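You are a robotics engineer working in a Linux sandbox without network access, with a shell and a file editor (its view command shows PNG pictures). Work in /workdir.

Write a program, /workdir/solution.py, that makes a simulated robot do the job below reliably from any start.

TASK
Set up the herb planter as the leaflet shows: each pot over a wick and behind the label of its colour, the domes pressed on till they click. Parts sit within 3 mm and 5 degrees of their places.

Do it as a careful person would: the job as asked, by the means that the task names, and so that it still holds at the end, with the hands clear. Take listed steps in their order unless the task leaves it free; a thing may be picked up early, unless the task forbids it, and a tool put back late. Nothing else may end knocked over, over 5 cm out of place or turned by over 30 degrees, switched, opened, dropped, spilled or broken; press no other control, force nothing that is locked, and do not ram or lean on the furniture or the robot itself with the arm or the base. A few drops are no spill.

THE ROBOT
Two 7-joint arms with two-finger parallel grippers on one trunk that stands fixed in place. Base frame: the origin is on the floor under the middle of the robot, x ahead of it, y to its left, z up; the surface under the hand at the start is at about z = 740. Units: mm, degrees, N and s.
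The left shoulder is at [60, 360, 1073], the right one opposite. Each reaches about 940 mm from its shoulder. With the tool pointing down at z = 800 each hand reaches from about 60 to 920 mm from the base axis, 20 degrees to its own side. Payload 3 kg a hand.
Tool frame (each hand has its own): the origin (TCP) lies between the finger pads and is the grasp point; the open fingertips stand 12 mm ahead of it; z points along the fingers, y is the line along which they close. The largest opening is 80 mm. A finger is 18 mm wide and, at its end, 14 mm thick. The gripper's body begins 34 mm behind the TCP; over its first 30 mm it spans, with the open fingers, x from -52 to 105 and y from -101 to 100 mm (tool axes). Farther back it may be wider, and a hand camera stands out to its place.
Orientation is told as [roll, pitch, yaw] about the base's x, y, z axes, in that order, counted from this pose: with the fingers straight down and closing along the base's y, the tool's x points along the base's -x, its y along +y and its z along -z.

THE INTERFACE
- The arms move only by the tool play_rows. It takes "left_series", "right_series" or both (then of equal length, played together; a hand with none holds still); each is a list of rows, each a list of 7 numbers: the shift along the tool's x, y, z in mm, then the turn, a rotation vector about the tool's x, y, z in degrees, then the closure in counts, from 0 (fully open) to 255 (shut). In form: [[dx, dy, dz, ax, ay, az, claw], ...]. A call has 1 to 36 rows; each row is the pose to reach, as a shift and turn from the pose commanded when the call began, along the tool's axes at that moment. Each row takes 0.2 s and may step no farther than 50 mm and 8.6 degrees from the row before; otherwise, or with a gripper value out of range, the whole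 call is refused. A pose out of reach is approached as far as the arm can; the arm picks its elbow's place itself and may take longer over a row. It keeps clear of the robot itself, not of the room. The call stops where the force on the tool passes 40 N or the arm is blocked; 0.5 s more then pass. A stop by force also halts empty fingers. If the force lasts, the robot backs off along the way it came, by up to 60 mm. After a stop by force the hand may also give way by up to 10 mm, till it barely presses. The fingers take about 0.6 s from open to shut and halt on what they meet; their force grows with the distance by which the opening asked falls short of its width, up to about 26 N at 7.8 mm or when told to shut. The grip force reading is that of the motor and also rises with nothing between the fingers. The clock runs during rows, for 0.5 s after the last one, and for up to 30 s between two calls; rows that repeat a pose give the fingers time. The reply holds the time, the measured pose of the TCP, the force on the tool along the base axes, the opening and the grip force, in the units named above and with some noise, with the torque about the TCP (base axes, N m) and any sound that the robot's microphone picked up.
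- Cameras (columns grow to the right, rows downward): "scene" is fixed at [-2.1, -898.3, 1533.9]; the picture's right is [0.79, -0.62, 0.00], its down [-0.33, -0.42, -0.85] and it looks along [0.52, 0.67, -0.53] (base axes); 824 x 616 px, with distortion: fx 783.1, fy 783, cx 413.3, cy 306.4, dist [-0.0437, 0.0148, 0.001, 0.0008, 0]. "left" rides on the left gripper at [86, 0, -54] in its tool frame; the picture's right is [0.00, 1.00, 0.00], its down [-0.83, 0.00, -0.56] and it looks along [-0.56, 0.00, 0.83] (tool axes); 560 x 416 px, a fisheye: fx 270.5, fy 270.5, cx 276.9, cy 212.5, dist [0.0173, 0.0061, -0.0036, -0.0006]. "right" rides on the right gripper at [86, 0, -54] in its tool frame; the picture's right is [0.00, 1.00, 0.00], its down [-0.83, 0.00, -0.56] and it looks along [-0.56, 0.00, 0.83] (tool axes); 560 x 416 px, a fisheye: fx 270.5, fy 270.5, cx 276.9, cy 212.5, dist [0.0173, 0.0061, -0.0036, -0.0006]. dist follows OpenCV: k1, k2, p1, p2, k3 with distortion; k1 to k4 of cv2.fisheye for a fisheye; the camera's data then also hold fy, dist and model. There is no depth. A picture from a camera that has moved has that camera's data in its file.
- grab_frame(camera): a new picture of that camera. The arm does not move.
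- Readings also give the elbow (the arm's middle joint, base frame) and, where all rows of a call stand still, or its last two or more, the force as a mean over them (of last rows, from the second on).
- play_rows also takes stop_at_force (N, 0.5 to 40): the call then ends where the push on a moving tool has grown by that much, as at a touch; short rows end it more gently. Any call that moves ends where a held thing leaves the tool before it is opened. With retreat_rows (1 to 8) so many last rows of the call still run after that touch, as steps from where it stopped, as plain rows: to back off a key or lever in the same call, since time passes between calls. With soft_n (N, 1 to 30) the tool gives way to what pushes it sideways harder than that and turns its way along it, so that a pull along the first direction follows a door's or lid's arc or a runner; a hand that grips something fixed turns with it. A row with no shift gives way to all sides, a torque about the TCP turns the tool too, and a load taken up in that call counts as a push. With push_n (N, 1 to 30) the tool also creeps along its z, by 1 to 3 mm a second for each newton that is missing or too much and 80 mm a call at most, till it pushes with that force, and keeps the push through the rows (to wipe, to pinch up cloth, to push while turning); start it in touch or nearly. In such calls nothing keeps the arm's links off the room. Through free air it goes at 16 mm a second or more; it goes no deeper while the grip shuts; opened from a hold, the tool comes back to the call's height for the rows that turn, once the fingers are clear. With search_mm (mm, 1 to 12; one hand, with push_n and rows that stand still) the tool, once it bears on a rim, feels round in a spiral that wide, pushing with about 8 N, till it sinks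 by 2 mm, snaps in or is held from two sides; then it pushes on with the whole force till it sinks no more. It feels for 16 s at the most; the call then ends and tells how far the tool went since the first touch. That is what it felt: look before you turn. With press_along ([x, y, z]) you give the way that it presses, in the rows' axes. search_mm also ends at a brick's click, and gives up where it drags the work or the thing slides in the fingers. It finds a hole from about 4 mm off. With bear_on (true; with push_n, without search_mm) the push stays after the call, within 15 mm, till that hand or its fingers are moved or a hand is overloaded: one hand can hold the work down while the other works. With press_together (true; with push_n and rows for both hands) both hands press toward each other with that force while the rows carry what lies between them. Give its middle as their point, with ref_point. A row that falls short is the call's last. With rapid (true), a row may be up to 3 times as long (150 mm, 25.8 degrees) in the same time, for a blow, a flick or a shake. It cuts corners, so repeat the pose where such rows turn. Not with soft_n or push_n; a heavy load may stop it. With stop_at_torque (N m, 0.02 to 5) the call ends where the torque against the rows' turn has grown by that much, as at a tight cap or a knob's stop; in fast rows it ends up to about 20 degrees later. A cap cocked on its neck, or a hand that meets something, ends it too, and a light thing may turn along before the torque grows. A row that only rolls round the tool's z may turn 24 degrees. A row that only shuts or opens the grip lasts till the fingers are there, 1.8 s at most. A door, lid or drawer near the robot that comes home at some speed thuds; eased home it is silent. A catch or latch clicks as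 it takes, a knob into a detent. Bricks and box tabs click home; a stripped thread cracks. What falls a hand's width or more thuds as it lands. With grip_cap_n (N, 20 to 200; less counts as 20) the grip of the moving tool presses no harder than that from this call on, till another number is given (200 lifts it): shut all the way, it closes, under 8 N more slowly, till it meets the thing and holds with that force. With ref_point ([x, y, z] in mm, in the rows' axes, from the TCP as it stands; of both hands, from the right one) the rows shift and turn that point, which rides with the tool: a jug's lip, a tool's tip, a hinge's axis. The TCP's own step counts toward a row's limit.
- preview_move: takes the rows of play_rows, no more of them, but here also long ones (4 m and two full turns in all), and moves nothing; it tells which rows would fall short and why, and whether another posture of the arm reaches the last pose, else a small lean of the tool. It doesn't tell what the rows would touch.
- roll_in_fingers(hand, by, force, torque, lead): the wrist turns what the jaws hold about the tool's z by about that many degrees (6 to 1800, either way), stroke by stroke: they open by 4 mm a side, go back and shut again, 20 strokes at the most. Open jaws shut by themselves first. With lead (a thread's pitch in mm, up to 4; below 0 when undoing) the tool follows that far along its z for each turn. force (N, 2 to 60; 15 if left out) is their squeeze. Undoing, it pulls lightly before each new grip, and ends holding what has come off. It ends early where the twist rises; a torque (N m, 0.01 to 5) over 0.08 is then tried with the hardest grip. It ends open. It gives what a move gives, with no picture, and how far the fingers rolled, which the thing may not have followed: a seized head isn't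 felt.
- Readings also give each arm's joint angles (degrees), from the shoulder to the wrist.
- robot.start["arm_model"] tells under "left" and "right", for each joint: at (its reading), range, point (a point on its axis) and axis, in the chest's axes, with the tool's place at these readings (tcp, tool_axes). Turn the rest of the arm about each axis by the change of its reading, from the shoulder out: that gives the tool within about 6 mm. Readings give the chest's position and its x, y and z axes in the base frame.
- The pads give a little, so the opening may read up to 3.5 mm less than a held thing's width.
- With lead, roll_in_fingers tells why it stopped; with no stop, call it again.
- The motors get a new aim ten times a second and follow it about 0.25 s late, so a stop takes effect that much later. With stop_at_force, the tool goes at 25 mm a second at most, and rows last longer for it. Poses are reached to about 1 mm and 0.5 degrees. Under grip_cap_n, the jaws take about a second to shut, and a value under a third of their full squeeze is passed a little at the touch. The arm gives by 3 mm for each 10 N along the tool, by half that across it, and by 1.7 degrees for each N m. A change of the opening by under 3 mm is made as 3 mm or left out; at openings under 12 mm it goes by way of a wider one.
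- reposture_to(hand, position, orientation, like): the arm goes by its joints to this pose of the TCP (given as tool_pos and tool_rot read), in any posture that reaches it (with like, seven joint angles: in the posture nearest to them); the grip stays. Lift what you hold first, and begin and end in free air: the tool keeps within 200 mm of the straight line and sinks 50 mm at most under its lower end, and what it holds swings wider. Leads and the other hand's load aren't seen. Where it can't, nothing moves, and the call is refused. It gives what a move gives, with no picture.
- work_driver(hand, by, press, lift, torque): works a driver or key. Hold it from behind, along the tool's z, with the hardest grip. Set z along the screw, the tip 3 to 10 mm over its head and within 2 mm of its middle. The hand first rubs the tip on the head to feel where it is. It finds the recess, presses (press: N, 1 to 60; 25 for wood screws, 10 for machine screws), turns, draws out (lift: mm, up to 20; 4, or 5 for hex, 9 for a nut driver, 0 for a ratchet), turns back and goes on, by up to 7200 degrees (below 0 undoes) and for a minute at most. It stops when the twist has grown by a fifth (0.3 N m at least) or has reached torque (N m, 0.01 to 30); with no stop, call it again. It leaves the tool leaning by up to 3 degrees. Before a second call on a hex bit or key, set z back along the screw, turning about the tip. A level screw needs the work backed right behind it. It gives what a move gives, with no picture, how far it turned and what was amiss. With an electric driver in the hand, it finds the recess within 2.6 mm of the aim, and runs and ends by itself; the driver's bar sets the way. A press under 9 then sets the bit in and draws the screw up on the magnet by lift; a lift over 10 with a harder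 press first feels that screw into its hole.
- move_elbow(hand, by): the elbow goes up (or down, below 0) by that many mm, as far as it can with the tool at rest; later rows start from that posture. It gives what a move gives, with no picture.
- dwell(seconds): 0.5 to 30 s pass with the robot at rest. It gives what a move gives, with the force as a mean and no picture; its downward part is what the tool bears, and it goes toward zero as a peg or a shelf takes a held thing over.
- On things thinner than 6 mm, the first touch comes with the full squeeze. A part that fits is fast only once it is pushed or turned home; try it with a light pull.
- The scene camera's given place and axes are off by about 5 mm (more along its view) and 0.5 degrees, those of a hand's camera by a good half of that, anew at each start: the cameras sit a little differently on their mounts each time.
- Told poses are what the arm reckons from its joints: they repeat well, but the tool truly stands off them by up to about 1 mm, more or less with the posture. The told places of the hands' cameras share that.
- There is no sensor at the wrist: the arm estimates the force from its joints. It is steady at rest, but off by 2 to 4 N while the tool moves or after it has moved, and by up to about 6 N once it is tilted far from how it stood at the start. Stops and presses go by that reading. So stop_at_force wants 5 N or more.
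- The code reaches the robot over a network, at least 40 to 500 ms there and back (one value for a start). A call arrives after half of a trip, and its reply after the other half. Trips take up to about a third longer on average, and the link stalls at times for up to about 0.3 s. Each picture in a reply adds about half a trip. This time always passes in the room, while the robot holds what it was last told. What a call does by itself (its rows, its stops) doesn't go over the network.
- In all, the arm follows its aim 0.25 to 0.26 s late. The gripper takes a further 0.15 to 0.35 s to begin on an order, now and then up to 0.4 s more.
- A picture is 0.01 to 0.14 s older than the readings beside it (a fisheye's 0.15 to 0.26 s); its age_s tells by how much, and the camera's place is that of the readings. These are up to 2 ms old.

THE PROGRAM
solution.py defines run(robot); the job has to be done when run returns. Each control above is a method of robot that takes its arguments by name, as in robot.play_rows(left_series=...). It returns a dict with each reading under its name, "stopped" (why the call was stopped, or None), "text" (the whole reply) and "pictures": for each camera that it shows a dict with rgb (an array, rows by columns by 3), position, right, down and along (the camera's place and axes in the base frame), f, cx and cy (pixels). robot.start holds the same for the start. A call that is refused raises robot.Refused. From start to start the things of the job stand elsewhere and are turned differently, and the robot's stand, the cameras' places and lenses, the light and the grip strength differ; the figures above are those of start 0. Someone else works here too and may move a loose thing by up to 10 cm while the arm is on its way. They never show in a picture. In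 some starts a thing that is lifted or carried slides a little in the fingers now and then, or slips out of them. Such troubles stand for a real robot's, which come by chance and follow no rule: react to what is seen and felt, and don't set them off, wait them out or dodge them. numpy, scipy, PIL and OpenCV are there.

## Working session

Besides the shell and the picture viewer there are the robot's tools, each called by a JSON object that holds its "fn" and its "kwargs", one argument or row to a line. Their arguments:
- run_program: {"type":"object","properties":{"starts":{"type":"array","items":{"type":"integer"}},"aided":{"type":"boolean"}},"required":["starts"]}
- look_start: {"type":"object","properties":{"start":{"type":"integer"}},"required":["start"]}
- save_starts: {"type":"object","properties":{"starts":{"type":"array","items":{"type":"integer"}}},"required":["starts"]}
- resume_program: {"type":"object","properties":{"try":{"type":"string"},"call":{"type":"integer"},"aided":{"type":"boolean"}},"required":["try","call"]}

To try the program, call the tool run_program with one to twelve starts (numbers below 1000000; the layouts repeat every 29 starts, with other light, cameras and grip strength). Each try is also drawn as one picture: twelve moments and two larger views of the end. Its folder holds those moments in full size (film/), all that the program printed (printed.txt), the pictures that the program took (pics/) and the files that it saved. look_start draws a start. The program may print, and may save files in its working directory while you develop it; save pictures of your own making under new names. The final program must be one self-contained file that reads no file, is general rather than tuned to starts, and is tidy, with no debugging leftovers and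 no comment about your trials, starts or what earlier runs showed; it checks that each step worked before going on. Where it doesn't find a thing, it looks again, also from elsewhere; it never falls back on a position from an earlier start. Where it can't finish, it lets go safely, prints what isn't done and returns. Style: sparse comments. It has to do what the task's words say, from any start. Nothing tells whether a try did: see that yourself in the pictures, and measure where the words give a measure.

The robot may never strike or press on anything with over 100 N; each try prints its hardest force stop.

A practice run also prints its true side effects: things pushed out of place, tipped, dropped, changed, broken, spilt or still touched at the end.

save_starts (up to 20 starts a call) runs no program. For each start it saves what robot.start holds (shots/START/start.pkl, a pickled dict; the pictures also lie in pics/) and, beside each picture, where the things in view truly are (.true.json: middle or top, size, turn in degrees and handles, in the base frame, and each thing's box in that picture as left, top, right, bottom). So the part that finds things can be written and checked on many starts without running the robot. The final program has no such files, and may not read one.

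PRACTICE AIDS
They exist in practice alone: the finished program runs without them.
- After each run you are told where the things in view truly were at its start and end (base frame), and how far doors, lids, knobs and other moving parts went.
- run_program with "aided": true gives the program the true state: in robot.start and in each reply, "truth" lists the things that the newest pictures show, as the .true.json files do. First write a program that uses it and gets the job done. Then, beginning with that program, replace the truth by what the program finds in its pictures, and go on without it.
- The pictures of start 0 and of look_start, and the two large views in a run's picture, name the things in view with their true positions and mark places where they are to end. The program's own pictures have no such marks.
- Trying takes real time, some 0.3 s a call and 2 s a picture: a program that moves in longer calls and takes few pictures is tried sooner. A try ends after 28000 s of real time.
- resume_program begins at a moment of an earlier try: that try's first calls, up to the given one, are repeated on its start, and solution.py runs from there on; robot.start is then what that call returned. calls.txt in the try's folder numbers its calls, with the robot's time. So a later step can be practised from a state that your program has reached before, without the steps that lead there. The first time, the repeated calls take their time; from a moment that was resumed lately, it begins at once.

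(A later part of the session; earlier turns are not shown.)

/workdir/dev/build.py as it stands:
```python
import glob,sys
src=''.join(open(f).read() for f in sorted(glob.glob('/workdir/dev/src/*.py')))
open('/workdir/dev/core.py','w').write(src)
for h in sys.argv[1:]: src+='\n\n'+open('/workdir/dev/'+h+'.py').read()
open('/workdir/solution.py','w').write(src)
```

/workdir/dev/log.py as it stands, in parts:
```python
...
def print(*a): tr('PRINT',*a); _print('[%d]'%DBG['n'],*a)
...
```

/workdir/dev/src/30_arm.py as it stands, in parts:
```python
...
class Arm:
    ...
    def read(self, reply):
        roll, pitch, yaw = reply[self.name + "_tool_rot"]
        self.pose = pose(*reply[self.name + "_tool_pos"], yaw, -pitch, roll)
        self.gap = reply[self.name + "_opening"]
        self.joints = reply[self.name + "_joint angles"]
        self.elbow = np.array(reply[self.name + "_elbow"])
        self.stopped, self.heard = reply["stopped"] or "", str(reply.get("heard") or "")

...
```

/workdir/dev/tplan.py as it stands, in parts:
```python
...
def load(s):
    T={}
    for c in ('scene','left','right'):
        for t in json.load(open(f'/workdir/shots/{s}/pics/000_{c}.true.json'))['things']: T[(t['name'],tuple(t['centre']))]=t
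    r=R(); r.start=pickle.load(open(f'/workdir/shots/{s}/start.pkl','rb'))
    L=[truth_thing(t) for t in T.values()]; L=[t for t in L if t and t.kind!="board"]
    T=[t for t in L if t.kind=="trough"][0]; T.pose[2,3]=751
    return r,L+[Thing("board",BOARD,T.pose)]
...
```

{"fn": "run_program", "kwargs": {
  "starts": [2,6,10,21,11,0,9,25],
  "aided": true
}}

```text
start 2: the program ran to its end; ended at 490 s after 303 calls; force stops 0; side effects: none; picture: runs/007_start2/film.png
truly, at the start (base frame, mm): wick stick middle [825.0, 160.0, 778.0], turned -90.0 degrees; wick stick middle [825.0, 222.0, 778.0], turned -90.0 degrees; wick stick middle [825.0, 284.0, 778.0], turned -90.0 degrees; oak deck middle [640.0, -45.0, 758.0], turned -90.0 degrees; orange herb pot middle [680.0, 275.0, 794.0], turned -90.0 degrees; blue herb pot middle [730.0, 175.0, 794.0], turned -90.0 degrees; yellow herb pot middle [630.0, 180.0, 794.0], turned -90.0 degrees; basil label middle [825.0, -317.0, 777.0], turned -90.0 degrees; thyme label middle [825.0, -389.0, 777.0], turned -90.0 degrees; parsley label middle [825.0, -245.0, 777.0], turned -90.0 degrees; level float middle [601.0, -489.0, 750.0], turned 46.0 degrees; clear dome middle [617.0, -275.0, 780.0], turned -141.0 degrees; clear dome middle [730.0, -265.0, 780.0], turned -90.0 degrees; clear dome middle [645.0, -375.0, 780.0], turned 41.0 degrees; herb planter board middle [720.0, -45.0, 758.0], turned -90.0 degrees; planter trough middle [790.0, -45.0, 781.0], turned -90.0 degrees
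truly, at the end (base frame, mm): oak deck middle [791.0, -45.0, 811.0], turned -90.0 degrees; orange herb pot middle [807.0, 50.0, 820.0], turned -110.0 degrees; blue herb pot middle [806.0, -26.0, 820.0], turned -109.0 degrees; yellow herb pot middle [806.0, -99.0, 820.0], turned -110.0 degrees; basil label middle [754.0, 51.0, 820.0], turned -90.0 degrees; thyme label middle [754.0, -24.0, 820.0], turned -90.0 degrees; parsley label middle [753.0, -100.0, 820.0], turned -90.0 degrees; level float middle [807.0, -160.0, 810.0], turned -129.0 degrees; clear dome middle [807.0, 50.0, 865.0], turned -109.0 degrees; clear dome middle [806.0, -99.0, 865.0], turned -80.0 degrees; clear dome middle [806.0, -26.0, 865.0], turned 70.0 degrees
  lying float 22 [ 601. -489.  750.] [ 602.5 -488.3  750. ]
calls 303 views 100 t 489.6 cpu 23

start 6: the program ran to its end; ended at 440 s after 271 calls; force stops 0; side effects: none; picture: runs/007_start6/film.png
truly, at the start (base frame, mm): wick stick middle [675.0, 160.0, 778.0], turned -90.0 degrees; wick stick middle [675.0, 222.0, 778.0], turned -90.0 degrees; wick stick middle [675.0, 284.0, 778.0], turned -90.0 degrees; oak deck middle [443.0, -74.0, 758.0], turned -94.0 degrees; orange herb pot middle [530.0, 275.0, 794.0], turned -90.0 degrees; blue herb pot middle [580.0, 175.0, 794.0], turned -90.0 degrees; yellow herb pot middle [480.0, 180.0, 794.0], turned -90.0 degrees; basil label middle [675.0, -317.0, 777.0], turned -90.0 degrees; thyme label middle [675.0, -389.0, 777.0], turned -90.0 degrees; parsley label middle [675.0, -245.0, 777.0], turned -90.0 degrees; level float middle [762.0, -263.0, 750.0], turned -96.0 degrees; clear dome middle [480.0, -265.0, 780.0], turned -90.0 degrees; clear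 dome middle [580.0, -265.0, 780.0], turned -90.0 degrees; clear dome middle [480.0, -365.0, 780.0], turned -90.0 degrees; planter trough middle [640.0, -45.0, 781.0], turned -90.0 degrees; herb planter board middle [570.0, -45.0, 758.0], turned -90.0 degrees
truly, at the end (base frame, mm): oak deck middle [641.0, -45.0, 811.0], turned -90.0 degrees; orange herb pot middle [656.0, 50.0, 820.0], turned -110.0 degrees; blue herb pot middle [656.0, -26.0, 820.0], turned -109.0 degrees; yellow herb pot middle [656.0, -101.0, 820.0], turned -109.0 degrees; basil label middle [603.0, 50.0, 820.0], turned -90.0 degrees; thyme label middle [603.0, -25.0, 820.0], turned -90.0 degrees; parsley label middle [603.0, -100.0, 820.0], turned -90.0 degrees; level float middle [762.0, -263.0, 750.0], turned -96.0 degrees; clear dome middle [656.0, 49.0, 865.0], turned -71.0 degrees; clear dome middle [656.0, -101.0, 865.0], turned -79.0 degrees; clear dome middle [656.0, -26.0, 865.0], turned -60.0 degrees
  lying float 22 [ 762. -263.  750.] [ 760.2 -259.8  748.2]
[270] float: no way to bring a float to its place
[270] float: no way to bring a float to its place
[270] float: no way to bring a float to its place
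[270] float: no way to bring a float to its place
[270] float: no way to bring a float to its place
calls 271 views 90 t 439.8 cpu 707

start 10: the program ran to its end; ended at 580 s after 320 calls; force stops 0; side effects: none; picture: runs/007_start10/film.png
truly, at the start (base frame, mm): wick stick middle [825.0, 260.0, 778.0], turned -90.0 degrees; wick stick middle [825.0, 322.0, 778.0], turned -90.0 degrees; wick stick middle [825.0, 384.0, 778.0], turned -90.0 degrees; oak deck middle [602.0, 43.0, 758.0], turned 83.0 degrees; orange herb pot middle [680.0, 375.0, 794.0], turned -90.0 degrees; blue herb pot middle [730.0, 275.0, 794.0], turned -90.0 degrees; yellow herb pot middle [630.0, 280.0, 794.0], turned -90.0 degrees; basil label middle [825.0, -217.0, 777.0], turned -90.0 degrees; thyme label middle [825.0, -289.0, 777.0], turned -90.0 degrees; parsley label middle [825.0, -145.0, 777.0], turned -90.0 degrees; level float middle [785.0, -292.0, 792.0], turned 38.0 degrees; clear dome middle [640.0, -174.0, 780.0], turned -68.0 degrees; clear dome middle [748.0, -178.0, 780.0], turned 87.0 degrees; clear dome middle [615.0, -281.0, 780.0], turned -172.0 degrees; herb planter board middle [720.0, 55.0, 758.0], turned -90.0 degrees; planter trough middle [790.0, 55.0, 781.0], turned -90.0 degrees
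truly, at the end (base frame, mm): oak deck middle [792.0, 56.0, 811.0], turned -90.0 degrees; orange herb pot middle [807.0, 151.0, 820.0], turned -109.0 degrees; blue herb pot middle [807.0, 76.0, 820.0], turned -110.0 degrees; yellow herb pot middle [806.0, 0.0, 820.0], turned -111.0 degrees; basil label middle [754.0, 150.0, 820.0], turned -90.0 degrees; thyme label middle [754.0, 76.0, 820.0], turned -90.0 degrees; parsley label middle [754.0, 0.0, 820.0], turned -90.0 degrees; level float middle [807.0, -60.0, 810.0], turned 61.0 degrees; clear dome middle [807.0, 151.0, 865.0], turned -40.0 degrees; clear dome middle [807.0, 76.0, 865.0], turned 121.0 degrees; clear dome middle [806.0, 0.0, 865.0], turned -150.0 degrees
calls 320 views 106 t 579.8 cpu 28

start 21: the program ran to its end; ended at 517 s after 285 calls; force stops 0; side effects: none; picture: runs/007_start21/film.png
truly, at the start (base frame, mm): wick stick middle [775.0, 110.0, 778.0], turned -90.0 degrees; wick stick middle [775.0, 172.0, 778.0], turned -90.0 degrees; wick stick middle [775.0, 234.0, 778.0], turned -90.0 degrees; oak deck middle [560.0, -122.0, 758.0], turned 103.0 degrees; orange herb pot middle [630.0, 225.0, 794.0], turned -90.0 degrees; blue herb pot middle [695.0, 138.0, 794.0], turned 70.0 degrees; yellow herb pot middle [580.0, 130.0, 794.0], turned -90.0 degrees; basil label middle [775.0, -367.0, 777.0], turned -90.0 degrees; thyme label middle [775.0, -439.0, 777.0], turned -90.0 degrees; parsley label middle [775.0, -295.0, 777.0], turned -90.0 degrees; level float middle [734.0, -313.0, 792.0], turned -158.0 degrees; clear dome middle [580.0, -315.0, 780.0], turned -90.0 degrees; clear dome middle [680.0, -315.0, 780.0], turned -90.0 degrees; clear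 dome middle [577.0, -401.0, 780.0], turned -116.0 degrees; planter trough middle [740.0, -95.0, 781.0], turned -90.0 degrees; herb planter board middle [670.0, -95.0, 758.0], turned -90.0 degrees
truly, at the end (base frame, mm): oak deck middle [740.0, -96.0, 811.0], turned -90.0 degrees; orange herb pot middle [756.0, -2.0, 820.0], turned -111.0 degrees; blue herb pot middle [756.0, -75.0, 820.0], turned 59.0 degrees; yellow herb pot middle [755.0, -151.0, 820.0], turned -123.0 degrees; basil label middle [703.0, -1.0, 820.0], turned -91.0 degrees; thyme label middle [702.0, -76.0, 820.0], turned -90.0 degrees; parsley label middle [702.0, -151.0, 820.0], turned -89.0 degrees; level float middle [755.0, -212.0, 810.0], turned 174.0 degrees; clear dome middle [756.0, -2.0, 865.0], turned -70.0 degrees; clear dome middle [755.0, -151.0, 865.0], turned -84.0 degrees; clear dome middle [756.0, -75.0, 865.0], turned -92.0 degrees
calls 285 views 94 t 517.2 cpu 24

start 11: the program ran to its end; ended at 454 s after 289 calls; force stops 0; side effects: none; picture: runs/007_start11/film.png
truly, at the start (base frame, mm): wick stick middle [625.0, 110.0, 778.0], turned -90.0 degrees; wick stick middle [625.0, 172.0, 778.0], turned -90.0 degrees; wick stick middle [625.0, 234.0, 778.0], turned -90.0 degrees; oak deck middle [440.0, -95.0, 758.0], turned -90.0 degrees; orange herb pot middle [480.0, 225.0, 794.0], turned -90.0 degrees; blue herb pot middle [531.0, 144.0, 794.0], turned -5.0 degrees; yellow herb pot middle [443.0, 145.0, 794.0], turned -11.0 degrees; basil label middle [625.0, -367.0, 777.0], turned -90.0 degrees; thyme label middle [625.0, -439.0, 777.0], turned -90.0 degrees; parsley label middle [625.0, -295.0, 777.0], turned -90.0 degrees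; level float middle [397.0, -474.0, 792.0], turned -116.0 degrees; clear dome middle [430.0, -315.0, 780.0], turned -90.0 degrees; clear dome middle [530.0, -315.0, 780.0], turned -90.0 degrees; clear dome middle [443.0, -403.0, 780.0], turned -134.0 degrees; planter trough middle [590.0, -95.0, 781.0], turned -90.0 degrees; herb planter board middle [520.0, -95.0, 758.0], turned -90.0 degrees
truly, at the end (base frame, mm): oak deck middle [589.0, -94.0, 811.0], turned -90.0 degrees; orange herb pot middle [603.0, 1.0, 820.0], turned -110.0 degrees; blue herb pot middle [603.0, -74.0, 820.0], turned -20.0 degrees; yellow herb pot middle [604.0, -148.0, 820.0], turned -40.0 degrees; basil label middle [551.0, 2.0, 820.0], turned -90.0 degrees; thyme label middle [551.0, -74.0, 820.0], turned -91.0 degrees; parsley label middle [551.0, -148.0, 820.0], turned -90.0 degrees; level float middle [604.0, -210.0, 810.0], turned -81.0 degrees; clear dome middle [604.0, -148.0, 865.0], turned -80.0 degrees; clear dome middle [603.0, 1.0, 865.0], turned -60.0 degrees; clear dome middle [603.0, -74.0, 865.0], turned -99.0 degrees; yellow t-shirt middle [828.0, 509.0, 773.0], its own corners (two of the hem, then the upper outer ends) [[813.0, 465.0, 741.0], [809.0, 520.0, 741.0], [809.0, 608.0, 741.0], [880.0, 464.0, 741.0]], the middle of its top edge [830.0, 539.0, 797.0], 19% lying open
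[85] deck: the deck is not where it was
calls 289 views 96 t 454.0 cpu 32

start 0: the program ran to its end; ended at 639 s after 326 calls; force stops 0; side effects: none; picture: runs/007_start0/film.png
truly, at the start (base frame, mm): wick stick middle [825.0, 160.0, 778.0], turned -90.0 degrees; wick stick middle [825.0, 222.0, 778.0], turned -90.0 degrees; wick stick middle [825.0, 284.0, 778.0], turned -90.0 degrees; oak deck middle [640.0, -45.0, 758.0], turned -90.0 degrees; orange herb pot middle [680.0, 275.0, 794.0], turned -90.0 degrees; blue herb pot middle [710.0, 168.0, 794.0], turned -25.0 degrees; yellow herb pot middle [630.0, 180.0, 794.0], turned -90.0 degrees; basil label middle [825.0, -317.0, 777.0], turned -90.0 degrees; thyme label middle [825.0, -389.0, 777.0], turned -90.0 degrees; parsley label middle [825.0, -245.0, 777.0], turned -90.0 degrees; level float middle [866.0, -383.0, 792.0], turned 76.0 degrees; clear dome middle [612.0, -261.0, 780.0], turned 82.0 degrees; clear dome middle [730.0, -265.0, 780.0], turned -90.0 degrees; clear dome middle [622.0, -353.0, 780.0], turned 74.0 degrees; herb planter board middle [720.0, -45.0, 758.0], turned -90.0 degrees; planter trough middle [790.0, -45.0, 781.0], turned -90.0 degrees
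truly, at the end (base frame, mm): oak deck middle [792.0, -45.0, 811.0], turned -90.0 degrees; orange herb pot middle [808.0, 50.0, 820.0], turned -110.0 degrees; blue herb pot middle [808.0, -24.0, 820.0], turned -36.0 degrees; yellow herb pot middle [807.0, -100.0, 820.0], turned -110.0 degrees; basil label middle [754.0, 50.0, 820.0], turned -90.0 degrees; thyme label middle [754.0, -25.0, 820.0], turned -91.0 degrees; parsley label middle [754.0, -100.0, 820.0], turned -90.0 degrees; level float middle [807.0, -161.0, 810.0], turned 131.0 degrees; clear dome middle [808.0, 50.0, 865.0], turned 110.0 degrees; clear dome middle [807.0, -100.0, 865.0], turned -80.0 degrees; clear dome middle [808.0, -24.0, 865.0], turned 100.0 degrees
[69] orange wick: the wick slipped out of the fingers
[141] blue pot: the blue pot slipped out of the fingers
[153] blue pot: the blue pot slipped out of the fingers
  slide dome 222 [-1.4 -0.3 -5.7] 0
calls 326 views 105 t 638.8 cpu 20

start 9: the program ran to its end; ended at 449 s after 300 calls; force stops 0; side effects: none; picture: runs/007_start9/film.png
truly, at the start (base frame, mm): wick stick middle [725.0, 310.0, 778.0], turned -90.0 degrees; wick stick middle [725.0, 372.0, 778.0], turned -90.0 degrees; wick stick middle [725.0, 434.0, 778.0], turned -90.0 degrees; oak deck middle [540.0, 105.0, 758.0], turned -90.0 degrees; orange herb pot middle [580.0, 425.0, 794.0], turned -90.0 degrees; blue herb pot middle [630.0, 325.0, 794.0], turned -90.0 degrees; yellow herb pot middle [529.0, 312.0, 794.0], turned -55.0 degrees; basil label middle [725.0, -167.0, 777.0], turned -90.0 degrees; thyme label middle [725.0, -239.0, 777.0], turned -90.0 degrees; parsley label middle [725.0, -95.0, 777.0], turned -90.0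 degrees; level float middle [550.0, -290.0, 792.0], turned 139.0 degrees; clear dome middle [530.0, -115.0, 780.0], turned -90.0 degrees; clear dome middle [630.0, -115.0, 780.0], turned -90.0 degrees; clear dome middle [515.0, -226.0, 780.0], turned -169.0 degrees; herb planter board middle [620.0, 105.0, 758.0], turned -90.0 degrees; planter trough middle [690.0, 105.0, 781.0], turned -90.0 degrees
truly, at the end (base frame, mm): oak deck middle [690.0, 107.0, 811.0], turned -90.0 degrees; orange herb pot middle [705.0, 203.0, 820.0], turned -120.0 degrees; blue herb pot middle [704.0, 128.0, 820.0], turned -111.0 degrees; yellow herb pot middle [704.0, 52.0, 820.0], turned -70.0 degrees; basil label middle [652.0, 202.0, 820.0], turned -90.0 degrees; thyme label middle [652.0, 127.0, 820.0], turned -90.0 degrees; parsley label middle [652.0, 52.0, 820.0], turned -90.0 degrees; level float middle [705.0, -9.0, 810.0], turned 160.0 degrees; clear dome middle [705.0, 203.0, 865.0], turned -60.0 degrees; clear dome middle [704.0, 128.0, 865.0], turned -71.0 degrees; clear dome middle [704.0, 52.0, 865.0], turned -150.0 degrees
calls 300 views 99 t 448.9 cpu 29

start 25: the program ran to its end; ended at 467 s after 283 calls; force stops 0; side effects: none; picture: runs/007_start25/film.png
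truly, at the start (base frame, mm): wick stick middle [675.0, 260.0, 778.0], turned -90.0 degrees; wick stick middle [675.0, 322.0, 778.0], turned -90.0 degrees; wick stick middle [675.0, 384.0, 778.0], turned -90.0 degrees; oak deck middle [473.0, 66.0, 758.0], turned 103.0 degrees; orange herb pot middle [511.0, 365.0, 794.0], turned -82.0 degrees; blue herb pot middle [580.0, 275.0, 794.0], turned -90.0 degrees; yellow herb pot middle [480.0, 280.0, 794.0], turned -90.0 degrees; basil label middle [675.0, -217.0, 777.0], turned -90.0 degrees; thyme label middle [675.0, -289.0, 777.0], turned -90.0 degrees; parsley label middle [675.0, -145.0, 777.0], turned -90.0 degrees; level float middle [480.0, -387.0, 750.0], turned 5.0 degrees; clear dome middle [480.0, -165.0, 780.0], turned -90.0 degrees; clear dome middle [564.0, -150.0, 780.0], turned -66.0 degrees; clear dome middle [482.0, -246.0, 780.0], turned 110.0 degrees; planter trough middle [640.0, 55.0, 781.0], turned -90.0 degrees; herb planter board middle [570.0, 55.0, 758.0], turned -90.0 degrees
truly, at the end (base frame, mm): oak deck middle [641.0, 56.0, 811.0], turned -90.0 degrees; orange herb pot middle [657.0, 150.0, 820.0], turned -99.0 degrees; blue herb pot middle [656.0, 76.0, 820.0], turned -110.0 degrees; yellow herb pot middle [656.0, 0.0, 820.0], turned -111.0 degrees; basil label middle [603.0, 151.0, 820.0], turned -90.0 degrees; thyme label middle [603.0, 76.0, 820.0], turned -90.0 degrees; parsley label middle [603.0, 0.0, 820.0], turned -90.0 degrees; level float middle [657.0, -60.0, 810.0], turned 161.0 degrees; clear dome middle [656.0, 0.0, 865.0], turned -80.0 degrees; clear dome middle [657.0, 150.0, 865.0], turned -40.0 degrees; clear dome middle [656.0, 76.0, 865.0], turned 129.0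 degrees
  lying float 22 [ 480. -387.  750.] [ 480.8 -386.3  750. ]
calls 283 views 94 t 467.1 cpu 29
```

```bash
cd /workdir
cd runs; echo == 0; grep -E 'STOP stopped.*held|thud|SPOT|PRINT|GONE' 007_start0/trace.txt | awk '$1>25' | cut -c1-260; grep HOLD 007_start0/trace.txt | cut -c1-110 | awk '$1>205 && $1<240'; echo == 11; awk '$1>=79 && $1<=90' 007_start11/trace.txt | cut -c1-170; echo == all; grep -h -E 'HOLD' 007_start*/trace.txt | grep -v -E 'tilt [01] ' | cut -c1-110; grep -c . 007_start*/trace.txt; grep -H -E 'STOP' 007_start*/trace.txt | grep -v -E ' press ' | cut -c1-250
```

```text
== 0
 67   134     l pick 11 [825.  160.  863.8 -40.   15.   -0. ] miss [ -0.1   0.1 -16.8] gap 0.0 F [ 0.2 -1.3  1.6] q [  9  53   5  74   4  38 -30] STOP stopped in row 8 (left hand): the held thing left the tool;  
 69   138 PRINT orange wick: the wick slipped out of the fingers
 71   140 SPOT wick [825.  160.  750.8  -7.   -0.    0. ]
139   272     l pick 11 [710. 168. 876. -35.  30.   0.] miss [-0.6 -0.3 -7.2] gap 28.1 F [ 1.1 -3.   0.3] q [  2  32  16 116  22   3 -42] STOP stopped in row 9 (left hand): the held thing left the tool;  
141   277 PRINT blue pot: the blue pot slipped out of the fingers
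143   279 SPOT blue pot [714. 173. 751.  68.  -0.   0.]
151   295     l pick 11 [714. 173. 876. -32.  30.  -0.] miss [  0.4  -1.  -36.3] gap 46.4 F [ 1.  -3.1  1.1] q [  1  37  15 115  15   0 -35] STOP stopped in row 6 (left hand): the held thing left the tool;  
153   300 PRINT blue pot: the blue pot slipped out of the fingers
155   302 SPOT blue pot [714. 173. 751.  76.  -0.   0.]
220   431 HOLD dome d(hand) [ 0.  -0.5 -0. ] tilt 0 yaw 74.0 gap 13.0
222   436 HOLD dome d(hand) [-1.4 -0.3 -5.7] tilt 0 yaw 99.0 gap 12.8
224   439 HOLD dome d(hand) [0.5 0.1 0.9] tilt 0 yaw 99.0 gap 12.8
239   467 HOLD dome d(hand) [ 0.1 -0.1 -0.2] tilt 0 yaw -90.0 gap 13.0
== 11
 79   123     l let_go 3 [605.   -0.2 803.6 -29.9  -0.1   0.1] miss [0. 0. 0.] gap 19.8 F [-1.5 -0.1 -0.1] q [ 25  40   9 102  -9  38   9] OK 
 80   124     l let_go 6 [605.   -0.2 853.6 -29.9  -0.1   0.1] miss [0.2 0.3 0. ] gap 19.8 F [-1.3 -1.9 -2.8] q [ 24  34  10 103  -8  42   8] OK 
 81   124 LOOK 28 fill<run left
 81   124 CONF wick d [ 0.  -0.  -0.2] tilt 0 relT [ 15.   95.    5.8 -19.   -0.    0. ]
 81   124 PICK deck right cost 14.9 [440.  -95.  751.1   0.   -0.    0. ] grip [ 15.  -17.5  18.    0.   -0.    0. ]
 82   130     l park 17 [ 490.1  570.  1021.    25.    -0.     0. ] miss [-0.2 -0.5 -0.3] gap 19.8 F [-3.2 -1.7 -2.3] q [ -9  -8 -16 136  -2  52   1] OK 
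 83   133     r travel 15 [ 455.  -112.5  819.1    0.    -0.     0. ] miss [-1.6  0.1 -0.8] gap 33.9 F [-0.7 -1.5  0.9] q [ 17  16  13 143 -10  21  39] OK 
 84   133 LOOK 29 pick<pick right
 84   133 GONE deck
 84   133 SPOT deck [468.  -57.  751.1   1.   -0.    0. ]
 85   135     r recover 7 [ 454.  -112.4  881.     0.1    0.    -0.1] miss [-0.2  0.1  0.2] gap 33.9 F [-0.1 -1.6 -2.1] q [ 15   6  16 144  -3  30  34] OK 
 85   135 PRINT deck: the deck is not where it was
 85   135 PICK deck right cost 17.3 [468.  -57.  751.1   1.   -0.    0. ] grip [ 15.  -17.5  18.    0.    5.    0. ]
 86   137     r travel 6 [483.3 -74.2 825.6   1.    5.   -0. ] miss [-0.3 -0.1 -1. ] gap 33.9 F [-1.1 -0.7  0.3] q [ 21  19  11 137 -18  20  48] OK 
 87   137 LOOK 30 pick<pick right
 87   137 CONF deck d [0. 0. 0.] tilt 0 relT [-122.    38.     0.1    1.    -0.     0. ]
 88   139     r pick 4 [483.3 -74.2 793.1   1.    5.   -0. ] miss [-0.1  0.1  0.2] gap 33.9 F [-0.3  0.4 -0.7] q [ 23  24   8 136 -21  16  50] OK 
 89   139 LOOK 31 pick<pick right
 89   139 CONF deck d [0. 0. 0.] tilt 0 relT [-122.    38.     0.1    1.    -0.     0. ]
 90   140     r pick 2 [483.3 -74.2 789.1   1.    5.   -0. ] miss [-0.1 -0.1  0. ] gap 33.9 F [-0.3  0.1  0.2] q [ 23  25   8 135 -22  16  50] OK 
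== all
292   465 HOLD float d(hand) [-0.6  0.7 -0.1] tilt 84 yaw 44.0 gap 20.4
272   442 HOLD float d(hand) [ 0.7  0.4 -0.6] tilt 84 yaw 4.0 gap 20.7
007_start0/trace.txt:457
007_start10/trace.txt:446
007_start11/trace.txt:408
007_start2/trace.txt:423
007_start21/trace.txt:396
007_start25/trace.txt:394
007_start6/trace.txt:385
007_start9/trace.txt:419
007_start0/trace.txt: 67   134     l pick 11 [825.  160.  863.8 -40.   15.   -0. ] miss [ -0.1   0.1 -16.8] gap 0.0 F [ 0.2 -1.3  1.6] q [  9  53   5  74   4  38 -30] STOP stopped in row 8 (left hand): the held thing left the tool;  
007_start0/trace.txt:139   272     l pick 11 [710. 168. 876. -35.  30.   0.] miss [-0.6 -0.3 -7.2] gap 28.1 F [ 1.1 -3.   0.3] q [  2  32  16 116  22   3 -42] STOP stopped in row 9 (left hand): the held thing left the tool;  
007_start0/trace.txt:151   295     l pick 11 [714. 173. 876. -32.  30.  -0.] miss [  0.4  -1.  -36.3] gap 46.4 F [ 1.  -3.1  1.1] q [  1  37  15 115  15   0 -35] STOP stopped in row 6 (left hand): the held thing left the tool;  
007_start0/trace.txt:209   410     l let_go 7 [808.   49.7 964.5 -19.9  15.7   0. ] miss [  0.5  -0.1 -19.6] gap 21.8 F [ 1.6 -2.6  0. ] q [23 48 -1 68  0 48  2] STOP  
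007_start0/trace.txt:229   451     r let_go 7 [807.9 -23.6 969.5  20.   15.6   0. ] miss [  0.1   0.  -17.3] gap 21.8 F [-0.7 -0.5 -0.1] q [ 18  51   9  62 -10  52   9] STOP  
007_start0/trace.txt:248   485     r let_go 7 [808.1 -99.6 956.8  20.3  10.3  -0.1] miss [ -1.3  -0.1 -18.7] gap 22.0 F [-0.2  0.4  0.6] q [12 48  9 68 -8 54  2] STOP  
007_start10/trace.txt:169   306     l let_go 7 [807.3 150.7 957.9 -20.2  10.7   0. ] miss [  0.    0.3 -19.4] gap 22.6 F [ 1.6 -0.3  0.8] q [ 9 44  8 75 -6 50 -1] STOP  
007_start10/trace.txt:208   381     l let_go 7 [807.4  75.9 964.3 -20.   15.7  -0. ] miss [  0.1   0.  -18.3] gap 21.8 F [2.1 0.3 1.6] q [14 46  8 72 -8 46  4] STOP  
007_start10/trace.txt:228   417     r let_go 7 [807.9   0.7 965.2  29.9  15.4  -0.1] miss [ -0.4  -0.8 -21.6] gap 22.6 F [ 0.  -0.6 -0.9] q [21 54  7 57 -5 53 -2] STOP  
007_start11/trace.txt:177   281     r let_go 6 [605.3   1.9 943.2  30.    0.6  -0.2] miss [ -1.8  -1.3 -16.1] gap 21.9 F [ 0.2 -0.9 -2.7] q [ 17  28  17 102 -10  50  10] STOP  
007_start11/trace.txt:196   312     r let_go 6 [606.3 -73.4 943.3  29.8   0.7   0. ] miss [ -2.1  -1.3 -16.8] gap 22.1 F [-1.6 -1.3 -2.7] q [ 12  22  15 111  -7  47   3] STOP  
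007_start11/trace.txt:215   340     r let_go 6 [ 606.  -147.9  942.8   19.7    0.3    0. ] miss [ -1.1  -0.5 -17. ] gap 22.1 F [-0.5 -0.8 -1.8] q [  8  17  13 118  -5  44   5] STOP  
007_start2/trace.txt:189   308     l let_go 7 [806.6  49.9 964.6 -19.6  15.6   0. ] miss [ -0.7  -0.4 -19.8] gap 22.7 F [-0.4 -0.1  0.9] q [19 48  4 68 -4 48  5] STOP  
007_start2/trace.txt:209   341     r let_go 7 [806.9 -25.9 964.   19.8  15.6   0. ] miss [ -1.3  -0.2 -18.4] gap 22.4 F [-1.8  1.2 -0.1] q [18 50  8 64 -9 50  9] STOP  
007_start2/trace.txt:228   368     r let_go 7 [806.4 -99.1 957.9  19.9  11.   -0.2] miss [ -0.3   0.  -18.2] gap 21.8 F [-0.7  0.6  0.5] q [13 47  9 69 -7 53  2] STOP  
007_start21/trace.txt:172   317     r let_go 7 [757.3  -0.3 957.7  30.4  10.8   0.1] miss [ -0.4  -0.6 -18.2] gap 21.7 F [0.5 0.6 0.4] q [19 46 11 72 -9 52  1] STOP  
007_start21/trace.txt:191   352     r let_go 6 [757.7 -75.5 944.   20.2   0.5   0. ] miss [ -1.   -1.3 -18.8] gap 22.4 F [0.7 1.4 0.9] q [15 46  9 70 -7 64  5] STOP  
007_start21/trace.txt:210   384     r let_go 6 [ 757.7 -151.   943.6   19.9    0.6    0. ] miss [ -0.4  -2.3 -17. ] gap 21.7 F [1.3 0.1 0.6] q [10 40  8 80 -6 59  0] STOP  
007_start25/trace.txt:169   278     l let_go 6 [657.5 149.6 944.3 -20.1   0.7   0. ] miss [ -1.3   0.1 -18.2] gap 22.6 F [1.4 0.3 0.5] q [ 12  24   7 107  -4  48   2] STOP  
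007_start25/trace.txt:189   312     r let_go 6 [657.7  75.5 944.4  39.8   0.8  -0.1] miss [ -1.6  -0.6 -18.6] gap 22.6 F [-1.4 -0.3  0.6] q [28 43 11 76 -8 60  0] STOP  
007_start25/trace.txt:208   342     r let_go 6 [658.3   0.6 944.8  30.    0.6   0. ] miss [ -1.6  -0.8 -18.3] gap 22.6 F [-1.   1.2  0.9] q [22 35 10 90 -6 55  5] STOP  
007_start6/trace.txt:174   269     r let_go 6 [657.8  50.7 943.2  29.8   0.6  -0. ] miss [ -1.2  -1.4 -16.9] gap 22.0 F [-1.2  1.5 -0.6] q [ 22  40  15  81 -11  59  10] STOP  
007_start6/trace.txt:192   298     r let_go 6 [657.  -25.6 944.9  29.9   0.5   0. ] miss [-0.6 -0.7 -8. ] gap 21.8 F [ 0.   0.1 -1.3] q [17 32 14 93 -9 55  4] STOP  
007_start6/trace.txt:211   324     r let_go 6 [ 657.2 -100.2  943.3   19.8    0.6    0.2] miss [ -1.5  -0.7 -17.1] gap 22.0 F [-0.9 -0.8 -1.4] q [ 12  27  12 102  -6  51   7] STOP  
007_start9/trace.txt:179   267     l let_go 6 [706.7 201.3 944.2  -9.9   0.7  -0.1] miss [ -1.1   1.2 -17.9] gap 22.4 F [ 0.3  0.3 -1.6] q [ -5  31  22  99 -14  52  12] STOP  
007_start9/trace.txt:198   296     l let_go 6 [706.9 125.8 944.  -20.4   0.3  -0.1] miss [ -1.6   1.7 -18.6] gap 22.4 F [ 0.2  1.3 -0.9] q [  0  35  23  92 -15  55   8] STOP  
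007_start9/trace.txt:218   328     r let_go 6 [706.7  51.7 950.6  30.    5.5   0.1] miss [ -1.2  -1.1 -18.8] gap 21.8 F [-0.4  0.6  1.5] q [26 45  9 72 -8 57  6] STOP  
```

```bash
cd /workdir/runs; python3 - <<'EOF'
import glob,re,numpy as np,pickle,sys
sys.path.insert(0,'/workdir/dev')
for f in sorted(glob.glob('007_start*/trace.txt')):
    L=open(f).read().split('\n'); q=[];n={};cur=None;miss=[]
    for l in L:
        if 'PICK' in l: cur=' '.join(l.split()[3:5])+l.split()[0]
        if ' press ' in l: n[cur]=n.get(cur,0)+1
        m=re.search(r' q \[(.*?)\]',l)
        if m: q.append([int(x) for x in m.group(1).split()])
        m=re.search(r' (put|pick) .*miss \[(.*?)\]',l)
        if m and 'OK' in l: miss.append([float(x) for x in m.group(2).split()])
    q=np.array(q); print(f.split('/')[0],'qmin',q.min(0),'qmax',q.max(0),'miss rms',np.sqrt((np.array(miss)**2).mean(0)).round(2),{k:v for k,v in n.items() if v>1})
    print('    ',[l.split('CAL')[1] for l in L if 'CAL' in l])
EOF
```

```text
007_start0 qmin [-22  -8 -23  51 -17  -3 -48] qmax [ 45  74  23 136  22  77  74] miss rms [0.39 0.37 0.39] {'wick left71': 2, 'dome left191': 2, 'dome right210': 2, 'dome right230': 2, 'float right303': 2}
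     [' [-0.69, -0.93, -1.15, -0.27, -0.07, 0.17] [[-0.15, -0.48, 0.15, -0.09, -0.29, 0.21], [-0.76, 0.23, 1.26, -0.2, 0.16, -0.09]]', ' [-1.32, 0.32, -0.95, -0.32, -0.01, 0.19] [[-0.03, 0.22, -0.84, -0.37, -0.27, -0.2], [-0.94, 0.27, 0.78, -0.29, -0.17, -0.0]]']
007_start10 qmin [ -36   -8  -21   54  -41    0 -140] qmax [ 51  69  43 136  10  78  80] miss rms [0.3  0.3  0.42] {'dome left151': 2, 'dome left189': 2, 'dome right209': 2}
     [' [2.37, -2.29, 2.2, -0.03, -0.1, -0.07] [[0.6, -0.32, -1.29, -0.15, -0.26, -0.11], [0.51, -0.31, 0.25, -0.14, 0.02, 0.03]]', ' [0.62, -0.53, 5.23, 0.13, -0.17, 0.31] [[1.64, 1.58, -0.25, -0.25, -0.09, -0.16], [-0.51, -1.4, 1.07, -0.21, -0.09, 0.05]]']
007_start11 qmin [-17 -12 -18  77 -50  -4 -65] qmax [ 37  54  23 166  24  62  76] miss rms [0.29 0.32 0.35] {'wick left59': 2, 'dome right158': 2, 'dome right178': 2, 'dome right197': 2}
     [' [0.56, 0.97, 3.69, -0.19, -0.02, -0.03] [[1.04, -0.64, -1.5, -0.01, -0.05, -0.07], [-0.49, 0.77, 1.08, 0.03, 0.01, -0.07]]', ' [-3.75, -1.55, -2.01, -0.04, 0.35, -0.74] [[0.86, 1.41, -2.14, 0.3, -0.14, -0.18], [0.12, -0.3, -1.12, 0.41, 0.11, 0.06]]']
007_start2 qmin [-35  -9 -30  51 -18  -1 -77] qmax [ 43  75  45 136  40  76  73] miss rms [0.37 0.35 0.36] {'dome left170': 2, 'dome right190': 2, 'dome right210': 2}
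     [' [3.65, 3.33, -5.29, -0.01, -0.24, 0.39] [[0.99, -2.3, -2.33, -0.46, -0.29, 0.02], [0.23, -0.82, -1.0, -0.42, 0.16, -0.02]]', ' [-0.34, 0.12, -3.5, 0.01, 0.24, 0.23] [[1.02, -0.67, -0.98, 0.06, -0.25, 0.09], [0.45, -1.11, 0.11, 0.05, 0.06, 0.07]]']
007_start21 qmin [ -17  -11  -41   50  -32    9 -145] qmax [ 54  75  33 140  28  77  74] miss rms [0.32 0.35 0.35] {'dome right153': 2, 'dome right173': 2, 'dome right192': 2}
     [' [0.43, -0.19, -2.09, 0.23, -0.05, -0.03] [[1.02, -1.36, -1.02, -0.06, -0.39, 0.14], [0.01, 0.85, 0.06, -0.32, 0.27, 0.13]]', ' [-0.28, -3.17, 4.24, 0.41, 0.27, -0.1] [[0.95, 1.02, -2.41, 0.3, -0.2, -0.11], [0.11, 0.72, -1.05, 0.17, 0.22, 0.05]]']
007_start25 qmin [ -38   -8  -17   75  -34   -4 -115] qmax [ 46  49  47 151  57  64  71] miss rms [0.33 0.37 0.35] {'dome left151': 2, 'dome right170': 2, 'dome right190': 2}
     [' [-1.31, -3.62, -1.14, -0.21, 0.36, -0.08] [[0.04, -0.44, -1.03, -0.19, -0.23, 0.13], [0.65, -0.68, 0.28, 0.23, 0.06, -0.11]]', ' [1.1, 1.19, 0.29, 0.09, 0.01, -0.34] [[0.19, 1.21, -1.33, 0.09, -0.27, -0.15], [0.53, -0.18, -0.13, 0.59, 0.05, -0.13]]']
007_start6 qmin [-16  -8 -17  70 -33   1 -59] qmax [ 36  57  22 152  15  63  71] miss rms [0.31 0.31 0.38] {'wick left41': 2, 'dome right155': 2, 'dome right193': 2, 'blue label230': 2}
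     [' [-1.66, -0.04, 3.81, -0.06, -0.1, -0.04] [[0.94, -1.82, -2.11, -0.0, -0.03, -0.14], [-0.6, -1.06, -0.38, 0.25, -0.09, -0.17]]', ' [-2.35, -0.93, -2.48, 0.14, 0.44, -0.54] [[-0.3, 1.66, -2.19, 0.55, -0.21, -0.21], [-0.69, -1.13, -1.18, 0.79, -0.38, 0.08]]']
007_start9 qmin [-38  -8 -18  62 -28   9 -48] qmax [ 47  60  49 145  11  74  78] miss rms [0.33 0.34 0.34] {'wick left22': 4, 'dome left161': 2, 'dome left180': 2, 'dome right199': 2, 'orange label219': 3}
     [' [-0.62, -2.06, 4.33, -0.26, -0.26, 0.17] [[0.16, -1.55, -0.68, 0.05, -0.32, 0.02], [-0.51, -1.18, 1.1, 0.01, -0.1, -0.25]]', ' [2.5, 0.76, -6.5, -0.07, 0.14, -0.09] [[1.48, -0.47, 0.2, -0.31, -0.24, -0.07], [0.39, -0.4, 2.08, -0.23, -0.32, 0.09]]']
```

```bash
cd /workdir/runs; awk '$1>=185 && $1<=190' 007_start2/trace.txt | cut -c1-250; grep -h ' press ' 007_start{0,9,11}/trace.txt | awk '{$3="";print}' | sed -E 's/q \[[^]]*\]//; s/press [0-9]+ \[[^]]*\]//; s/stopped in row//; s/\(.*hand\): the force on the tool changed//' | awk '{$1=$1};1' | cut -c1-120 | head -70; sed -n '186,188p' 007_start2/calls.txt | cut -c1-600
```

```text
185   300     l put 2 [806.  50. 906. -20.  15.   0.] miss [ 0.2 -0.   0.3] gap 12.6 F [-0.2  0.1 -0.2] q [20 50  3 69 -5 44  5] OK 
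186   303     l press 8 [806.   50.  886.3 -20.   15.    0. ] miss [ 0.7 -0.2  9. ] gap 12.6 F [-2.9  1.8 13.9] q [20 51  3 70 -5 42  5] STOP  
187   304     l press 5 [806.   50.  883.7 -20.   15.    0. ] miss [ 0.6 -0.1 10.6] gap 12.6 F [-7.7  5.4 26.9] q [20 52  3 70 -5 42  5] STOP  snap
188   306     l let_go 3 [806.6  49.9 894.3 -19.6  15.6   0. ] miss [0.3 0.  0.1] gap 22.7 F [-0.7  0.5 -0.3] q [20 51  3 70 -5 42  5] OK 
189   308     l let_go 7 [806.6  49.9 964.6 -19.6  15.6   0. ] miss [ -0.7  -0.4 -19.8] gap 22.7 F [-0.4 -0.1  0.9] q [19 48  4 68 -4 48  5] STOP  
190   308 LOOK 63 fill<run left
190   308 CONF dome d [ 1.  -0.   0.2] tilt 0 relT [ 17.   95.   84.2 -19.   -0.    0. ]
190   308 PICK dome right cost 8.8 [ 645.  -375.   750.8  131.    -0.     0. ] grip [   0.    0.   59. -140.   15.    0.]
38 81 miss [-0.3 -0.2 2.9] gap 9.9 F [ 0. -0.6 4.7] OK
56 115 miss [-0.1 0. 2.7] gap 9.9 F [ 0.7 -2.4 2.3] STOP 10
86 167 miss [ 0. -0.2 16.1] gap 9.9 F [ 0.7 -1.1 0.7] STOP 6
90 174 miss [ 0.4 -0.3 3.9] gap 9.9 F [-3. -1.8 6.3] OK
109 211 miss [0.6 0. 3.5] gap 22.0 F [ 0.5 0. -0.1] STOP 7
127 247 miss [0.2 0.5 3.4] gap 57.1 F [-0.3 -0.9 4.6] OK
170 333 miss [0.9 0.5 3.9] gap 56.8 F [-0.6 -1.5 4.8] OK
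188 368 miss [ 0.8 -0.3 3.9] gap 56.8 F [ 0.2 -1. 1.9] STOP 19
206 403 miss [ 0.4 -0.4 9. ] gap 12.8 F [-3.6 -0.8 11.5] STOP
207 405 miss [ 0. -0.3 10.4] gap 12.8 F [-7.7 0.7 27.5] STOP snap
226 444 miss [0.6 0.1 8.3] gap 12.8 F [-0.2 0.4 10.4] STOP
227 446 miss [0.2 0.1 9.6] gap 12.8 F [-4. -1.7 23.6] STOP snap
245 478 miss [0.9 0.2 8.9] gap 13.0 F [-1.6 -1.3 12.5] STOP
246 480 miss [1.1 0.4 9.7] gap 13.0 F [-3.1 -1.7 25.8] STOP snap
264 516 miss [ 0.3 -0.1 3.9] gap 35.4 F [ 0.1 -0.5 4.6] OK
282 552 miss [0.5 0.1 4.4] gap 35.7 F [-2.2 -2.6 5.7] OK
300 586 miss [-0.1 -0.1 3.9] gap 35.4 F [-1. -0.6 7.2] OK
318 620 miss [ 0. 0.3 51.3] gap 20.6 F [-0.5 0.1 -0.9] STOP 6
322 629 miss [0. 0.1 4.3] gap 20.6 F [-2.3 1.8 4.9] OK
38 64 miss [ 0.1 -0.6 16.5] gap 9.9 F [ 1. 0.9 -1.4] STOP 6
42 68 miss [ 0.3 0.5 16.1] gap 9.9 F [ 1. 1.1 -0.4] STOP 6
46 72 miss [-0.1 0. 15.8] gap 9.9 F [ 0. -0.3 0. ] STOP 5
50 77 miss [ 0.4 -0.2 3.2] gap 9.9 F [-0.5 0.5 4.8] OK
68 104 miss [0.5 0.1 3.3] gap 9.9 F [-2.4 1.4 5.3] OK
86 128 miss [ 0.2 -0.3 3.3] gap 9.9 F [0.8 0.1 7.1] OK
104 150 miss [ 0.2 -0.2 3.4] gap 21.8 F [-1.3 1.9 5.5] OK
122 178 miss [ 0.6 -0.6 3.7] gap 56.6 F [-0.3 -0.3 3.8] OK
140 206 miss [ 0.7 -0.2 3.9] gap 57.0 F [1.3 0.8 0.6] STOP 19
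158 232 miss [0.6 0.3 3.4] gap 57.0 F [1.5 0.6 4.8] OK
176 262 miss [ 0.5 -0.8 8.2] gap 12.5 F [-1.6 0.7 14.4] STOP
177 263 miss [ 0.7 -0.7 9.6] gap 12.5 F [-7.4 2.4 30.3] STOP snap
195 290 miss [ 0.9 -0.8 8.6] gap 12.5 F [-0.5 1.3 14.8] STOP
196 292 miss [ 0.9 -1.2 9.9] gap 12.5 F [-4.8 1.9 32.5] STOP snap
215 322 miss [0.8 0.9 8.5] gap 12.8 F [-1.8 -1.6 14.3] STOP
216 324 miss [0.7 0.7 9.8] gap 12.8 F [-6. -1.3 29.5] STOP snap
234 349 miss [ 0.1 0.1 25.7] gap 35.2 F [-0.6 0.4 2.7] STOP 5
238 353 miss [ 0.4 0.7 25.7] gap 35.2 F [ 0.3 -0.3 1.3] STOP 6
242 358 miss [0.3 0.3 3.6] gap 35.2 F [-1.3 -0.5 6.5] OK
260 386 miss [0.3 0.3 3.4] gap 35.8 F [-0.3 -2.1 2.5] STOP 12 (right hand): the force on the tool change
278 411 miss [0.7 0.5 4.2] gap 35.2 F [ 0.7 -1.5 8.6] OK
296 442 miss [0.4 0.3 3.9] gap 20.5 F [ 0.4 -0.9 3.7] STOP 21 (right hand): the force on the tool change
37 62 miss [0.3 0.2 3.9] gap 9.9 F [-0.7 0.1 0.2] STOP 9
56 92 miss [-0.3 -0.1 3.4] gap 9.8 F [-1.3 -0.3 0.3] STOP 9
74 117 miss [-0.3 -0.3 15.8] gap 9.8 F [-1.5 -0.6 -1. ] STOP 5
78 121 miss [ 0. -0.2 3.3] gap 9.8 F [-1.6 -0.1 0.2] STOP 9
100 154 miss [0. 0.6 3.6] gap 21.9 F [-1.1 -1. 4.4] OK
118 182 miss [1. 0.3 3.8] gap 56.8 F [-0.4 -1.3 1.4] STOP 19 (right hand): the force on the tool change
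137 214 miss [ 0.6 -0.3 4.3] gap 56.6 F [-2.5 0.4 5.6] OK
155 242 miss [ 0.4 -0.5 4.3] gap 56.6 F [-1.7 -0.2 6. ] OK
174 275 miss [1.1 0.4 7.9] gap 13.0 F [-3.3 -1.4 13.9] STOP
175 277 miss [1.3 0.9 8.7] gap 13.0 F [-3.9 -3. 28.1] STOP snap
193 306 miss [1.8 1.1 8.2] gap 13.0 F [-2.8 -2.8 14.7] STOP
194 308 miss [1.3 0.6 8.7] gap 13.0 F [-2.7 -2.4 30. ] STOP snap
212 334 miss [0.6 0.3 8.1] gap 13.0 F [-2.1 -2.7 15. ] STOP
213 336 miss [1. 0.1 8.7] gap 13.0 F [-8.9 -5.3 33.2] STOP snap
231 364 miss [0.1 0.4 3.3] gap 36.0 F [-1.5 -1.1 1.1] STOP 12 (right hand): the force on the tool change
249 392 miss [0.5 0.6 4.3] gap 35.4 F [-1. -1.1 0.9] STOP 11 (right hand): the force on the tool change
267 417 miss [0.4 0.4 3.6] gap 36.0 F [-0.4 -1.4 -0.5] STOP 12 (right hand): the force on the tool change
285 448 miss [ 0.2 -0.3 3.9] gap 20.6 F [-0.4 0.8 0.4] STOP 21 (right hand): the force on the tool change
186 302.6 s play_rows
187 304.2 s play_rows
188 306.5 s play_rows
```

```bash
cd /workdir/runs; python3 - <<'EOF'
import pickle
for s in (0,10,9,11):
    V=pickle.load(open(f'007_start{s}/views.pkl','rb')); last={}
    out=[]
    for i,v in enumerate(V):
        for t in v['truth']:
            if t['name'] in('oak deck','planter trough','orange herb pot','herb planter board'):
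                k=(tuple(t['centre']),t['yaw'])
                if last.get(t['name'])!=k and t['centre'][2]<822: out.append((v['n'],t['name'].split()[-1],[int(x) for x in t['centre']],t['yaw']))
                last[t['name']]=k
    print(s,out)
EOF
```

```text
0 [(3, 'deck', [640, -45, 758], -90.0), (3, 'pot', [680, 275, 794], -90.0), (3, 'trough', [790, -45, 781], -90.0), (3, 'board', [720, -45, 758], -90.0), (112, 'deck', [792, -45, 811], -90.0), (112, 'trough', [791, -45, 781], -90.0), (191, 'pot', [808, 50, 820], -110.0), (230, 'trough', [792, -45, 781], -90.0)]
10 [(3, 'deck', [602, 43, 758], 83.0), (3, 'pot', [680, 375, 794], -90.0), (3, 'trough', [790, 55, 781], -90.0), (3, 'board', [720, 55, 758], -90.0), (96, 'deck', [791, 56, 811], -90.0), (151, 'pot', [807, 151, 820], -110.0), (170, 'deck', [792, 56, 811], -90.0), (170, 'pot', [807, 151, 820], -109.0), (170, 'trough', [791, 55, 781], -90.0), (265, 'deck', [792, 55, 811], -90.0), (319, 'deck', [792, 56, 811], -90.0)]
9 [(3, 'deck', [540, 105, 758], -90.0), (3, 'pot', [580, 425, 794], -90.0), (3, 'trough', [690, 105, 781], -90.0), (3, 'board', [620, 105, 758], -90.0), (44, 'trough', [690, 106, 781], -90.0), (48, 'trough', [691, 106, 781], -90.0), (53, 'trough', [690, 106, 781], -90.0), (107, 'deck', [690, 106, 811], -90.0), (143, 'deck', [691, 106, 811], -90.0), (161, 'pot', [706, 202, 820], -120.0), (180, 'pot', [707, 202, 820], -121.0), (199, 'deck', [691, 107, 811], -90.0), (199, 'pot', [707, 203, 820], -121.0), (219, 'trough', [691, 106, 781], -90.0), (228, 'pot', [707, 203, 820], -120.0), (228, 'trough', [691, 107, 781], -90.0), (245, 'pot', [706, 203, 820], -120.0), (263, 'deck', [690, 107, 811], -90.0), (263, 'pot', [705, 203, 820], -120.0), (263, 'trough', [690, 107, 781], -90.0), (272, 'deck', [690,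 108, 811], -90.0), (272, 'pot', [705, 204, 820], -120.0), (272, 'board', [620, 106, 758], -90.0), (281, 'deck', [690, 107, 811], -90.0), (281, 'pot', [705, 203, 820], -120.0)]
11 [(3, 'deck', [440, -95, 758], -90.0), (3, 'pot', [480, 225, 794], -90.0), (3, 'trough', [590, -95, 781], -90.0), (3, 'board', [520, -95, 758], -90.0), (84, 'deck', [468, -57, 758], -89.0), (103, 'deck', [589, -94, 811], -90.0), (158, 'pot', [604, 1, 820], -110.0), (178, 'deck', [590, -94, 811], -90.0), (234, 'deck', [589, -94, 811], -90.0), (234, 'pot', [604, 2, 820], -110.0), (252, 'pot', [603, 2, 820], -110.0), (252, 'trough', [590, -94, 781], -90.0), (288, 'pot', [603, 1, 820], -110.0)]
```

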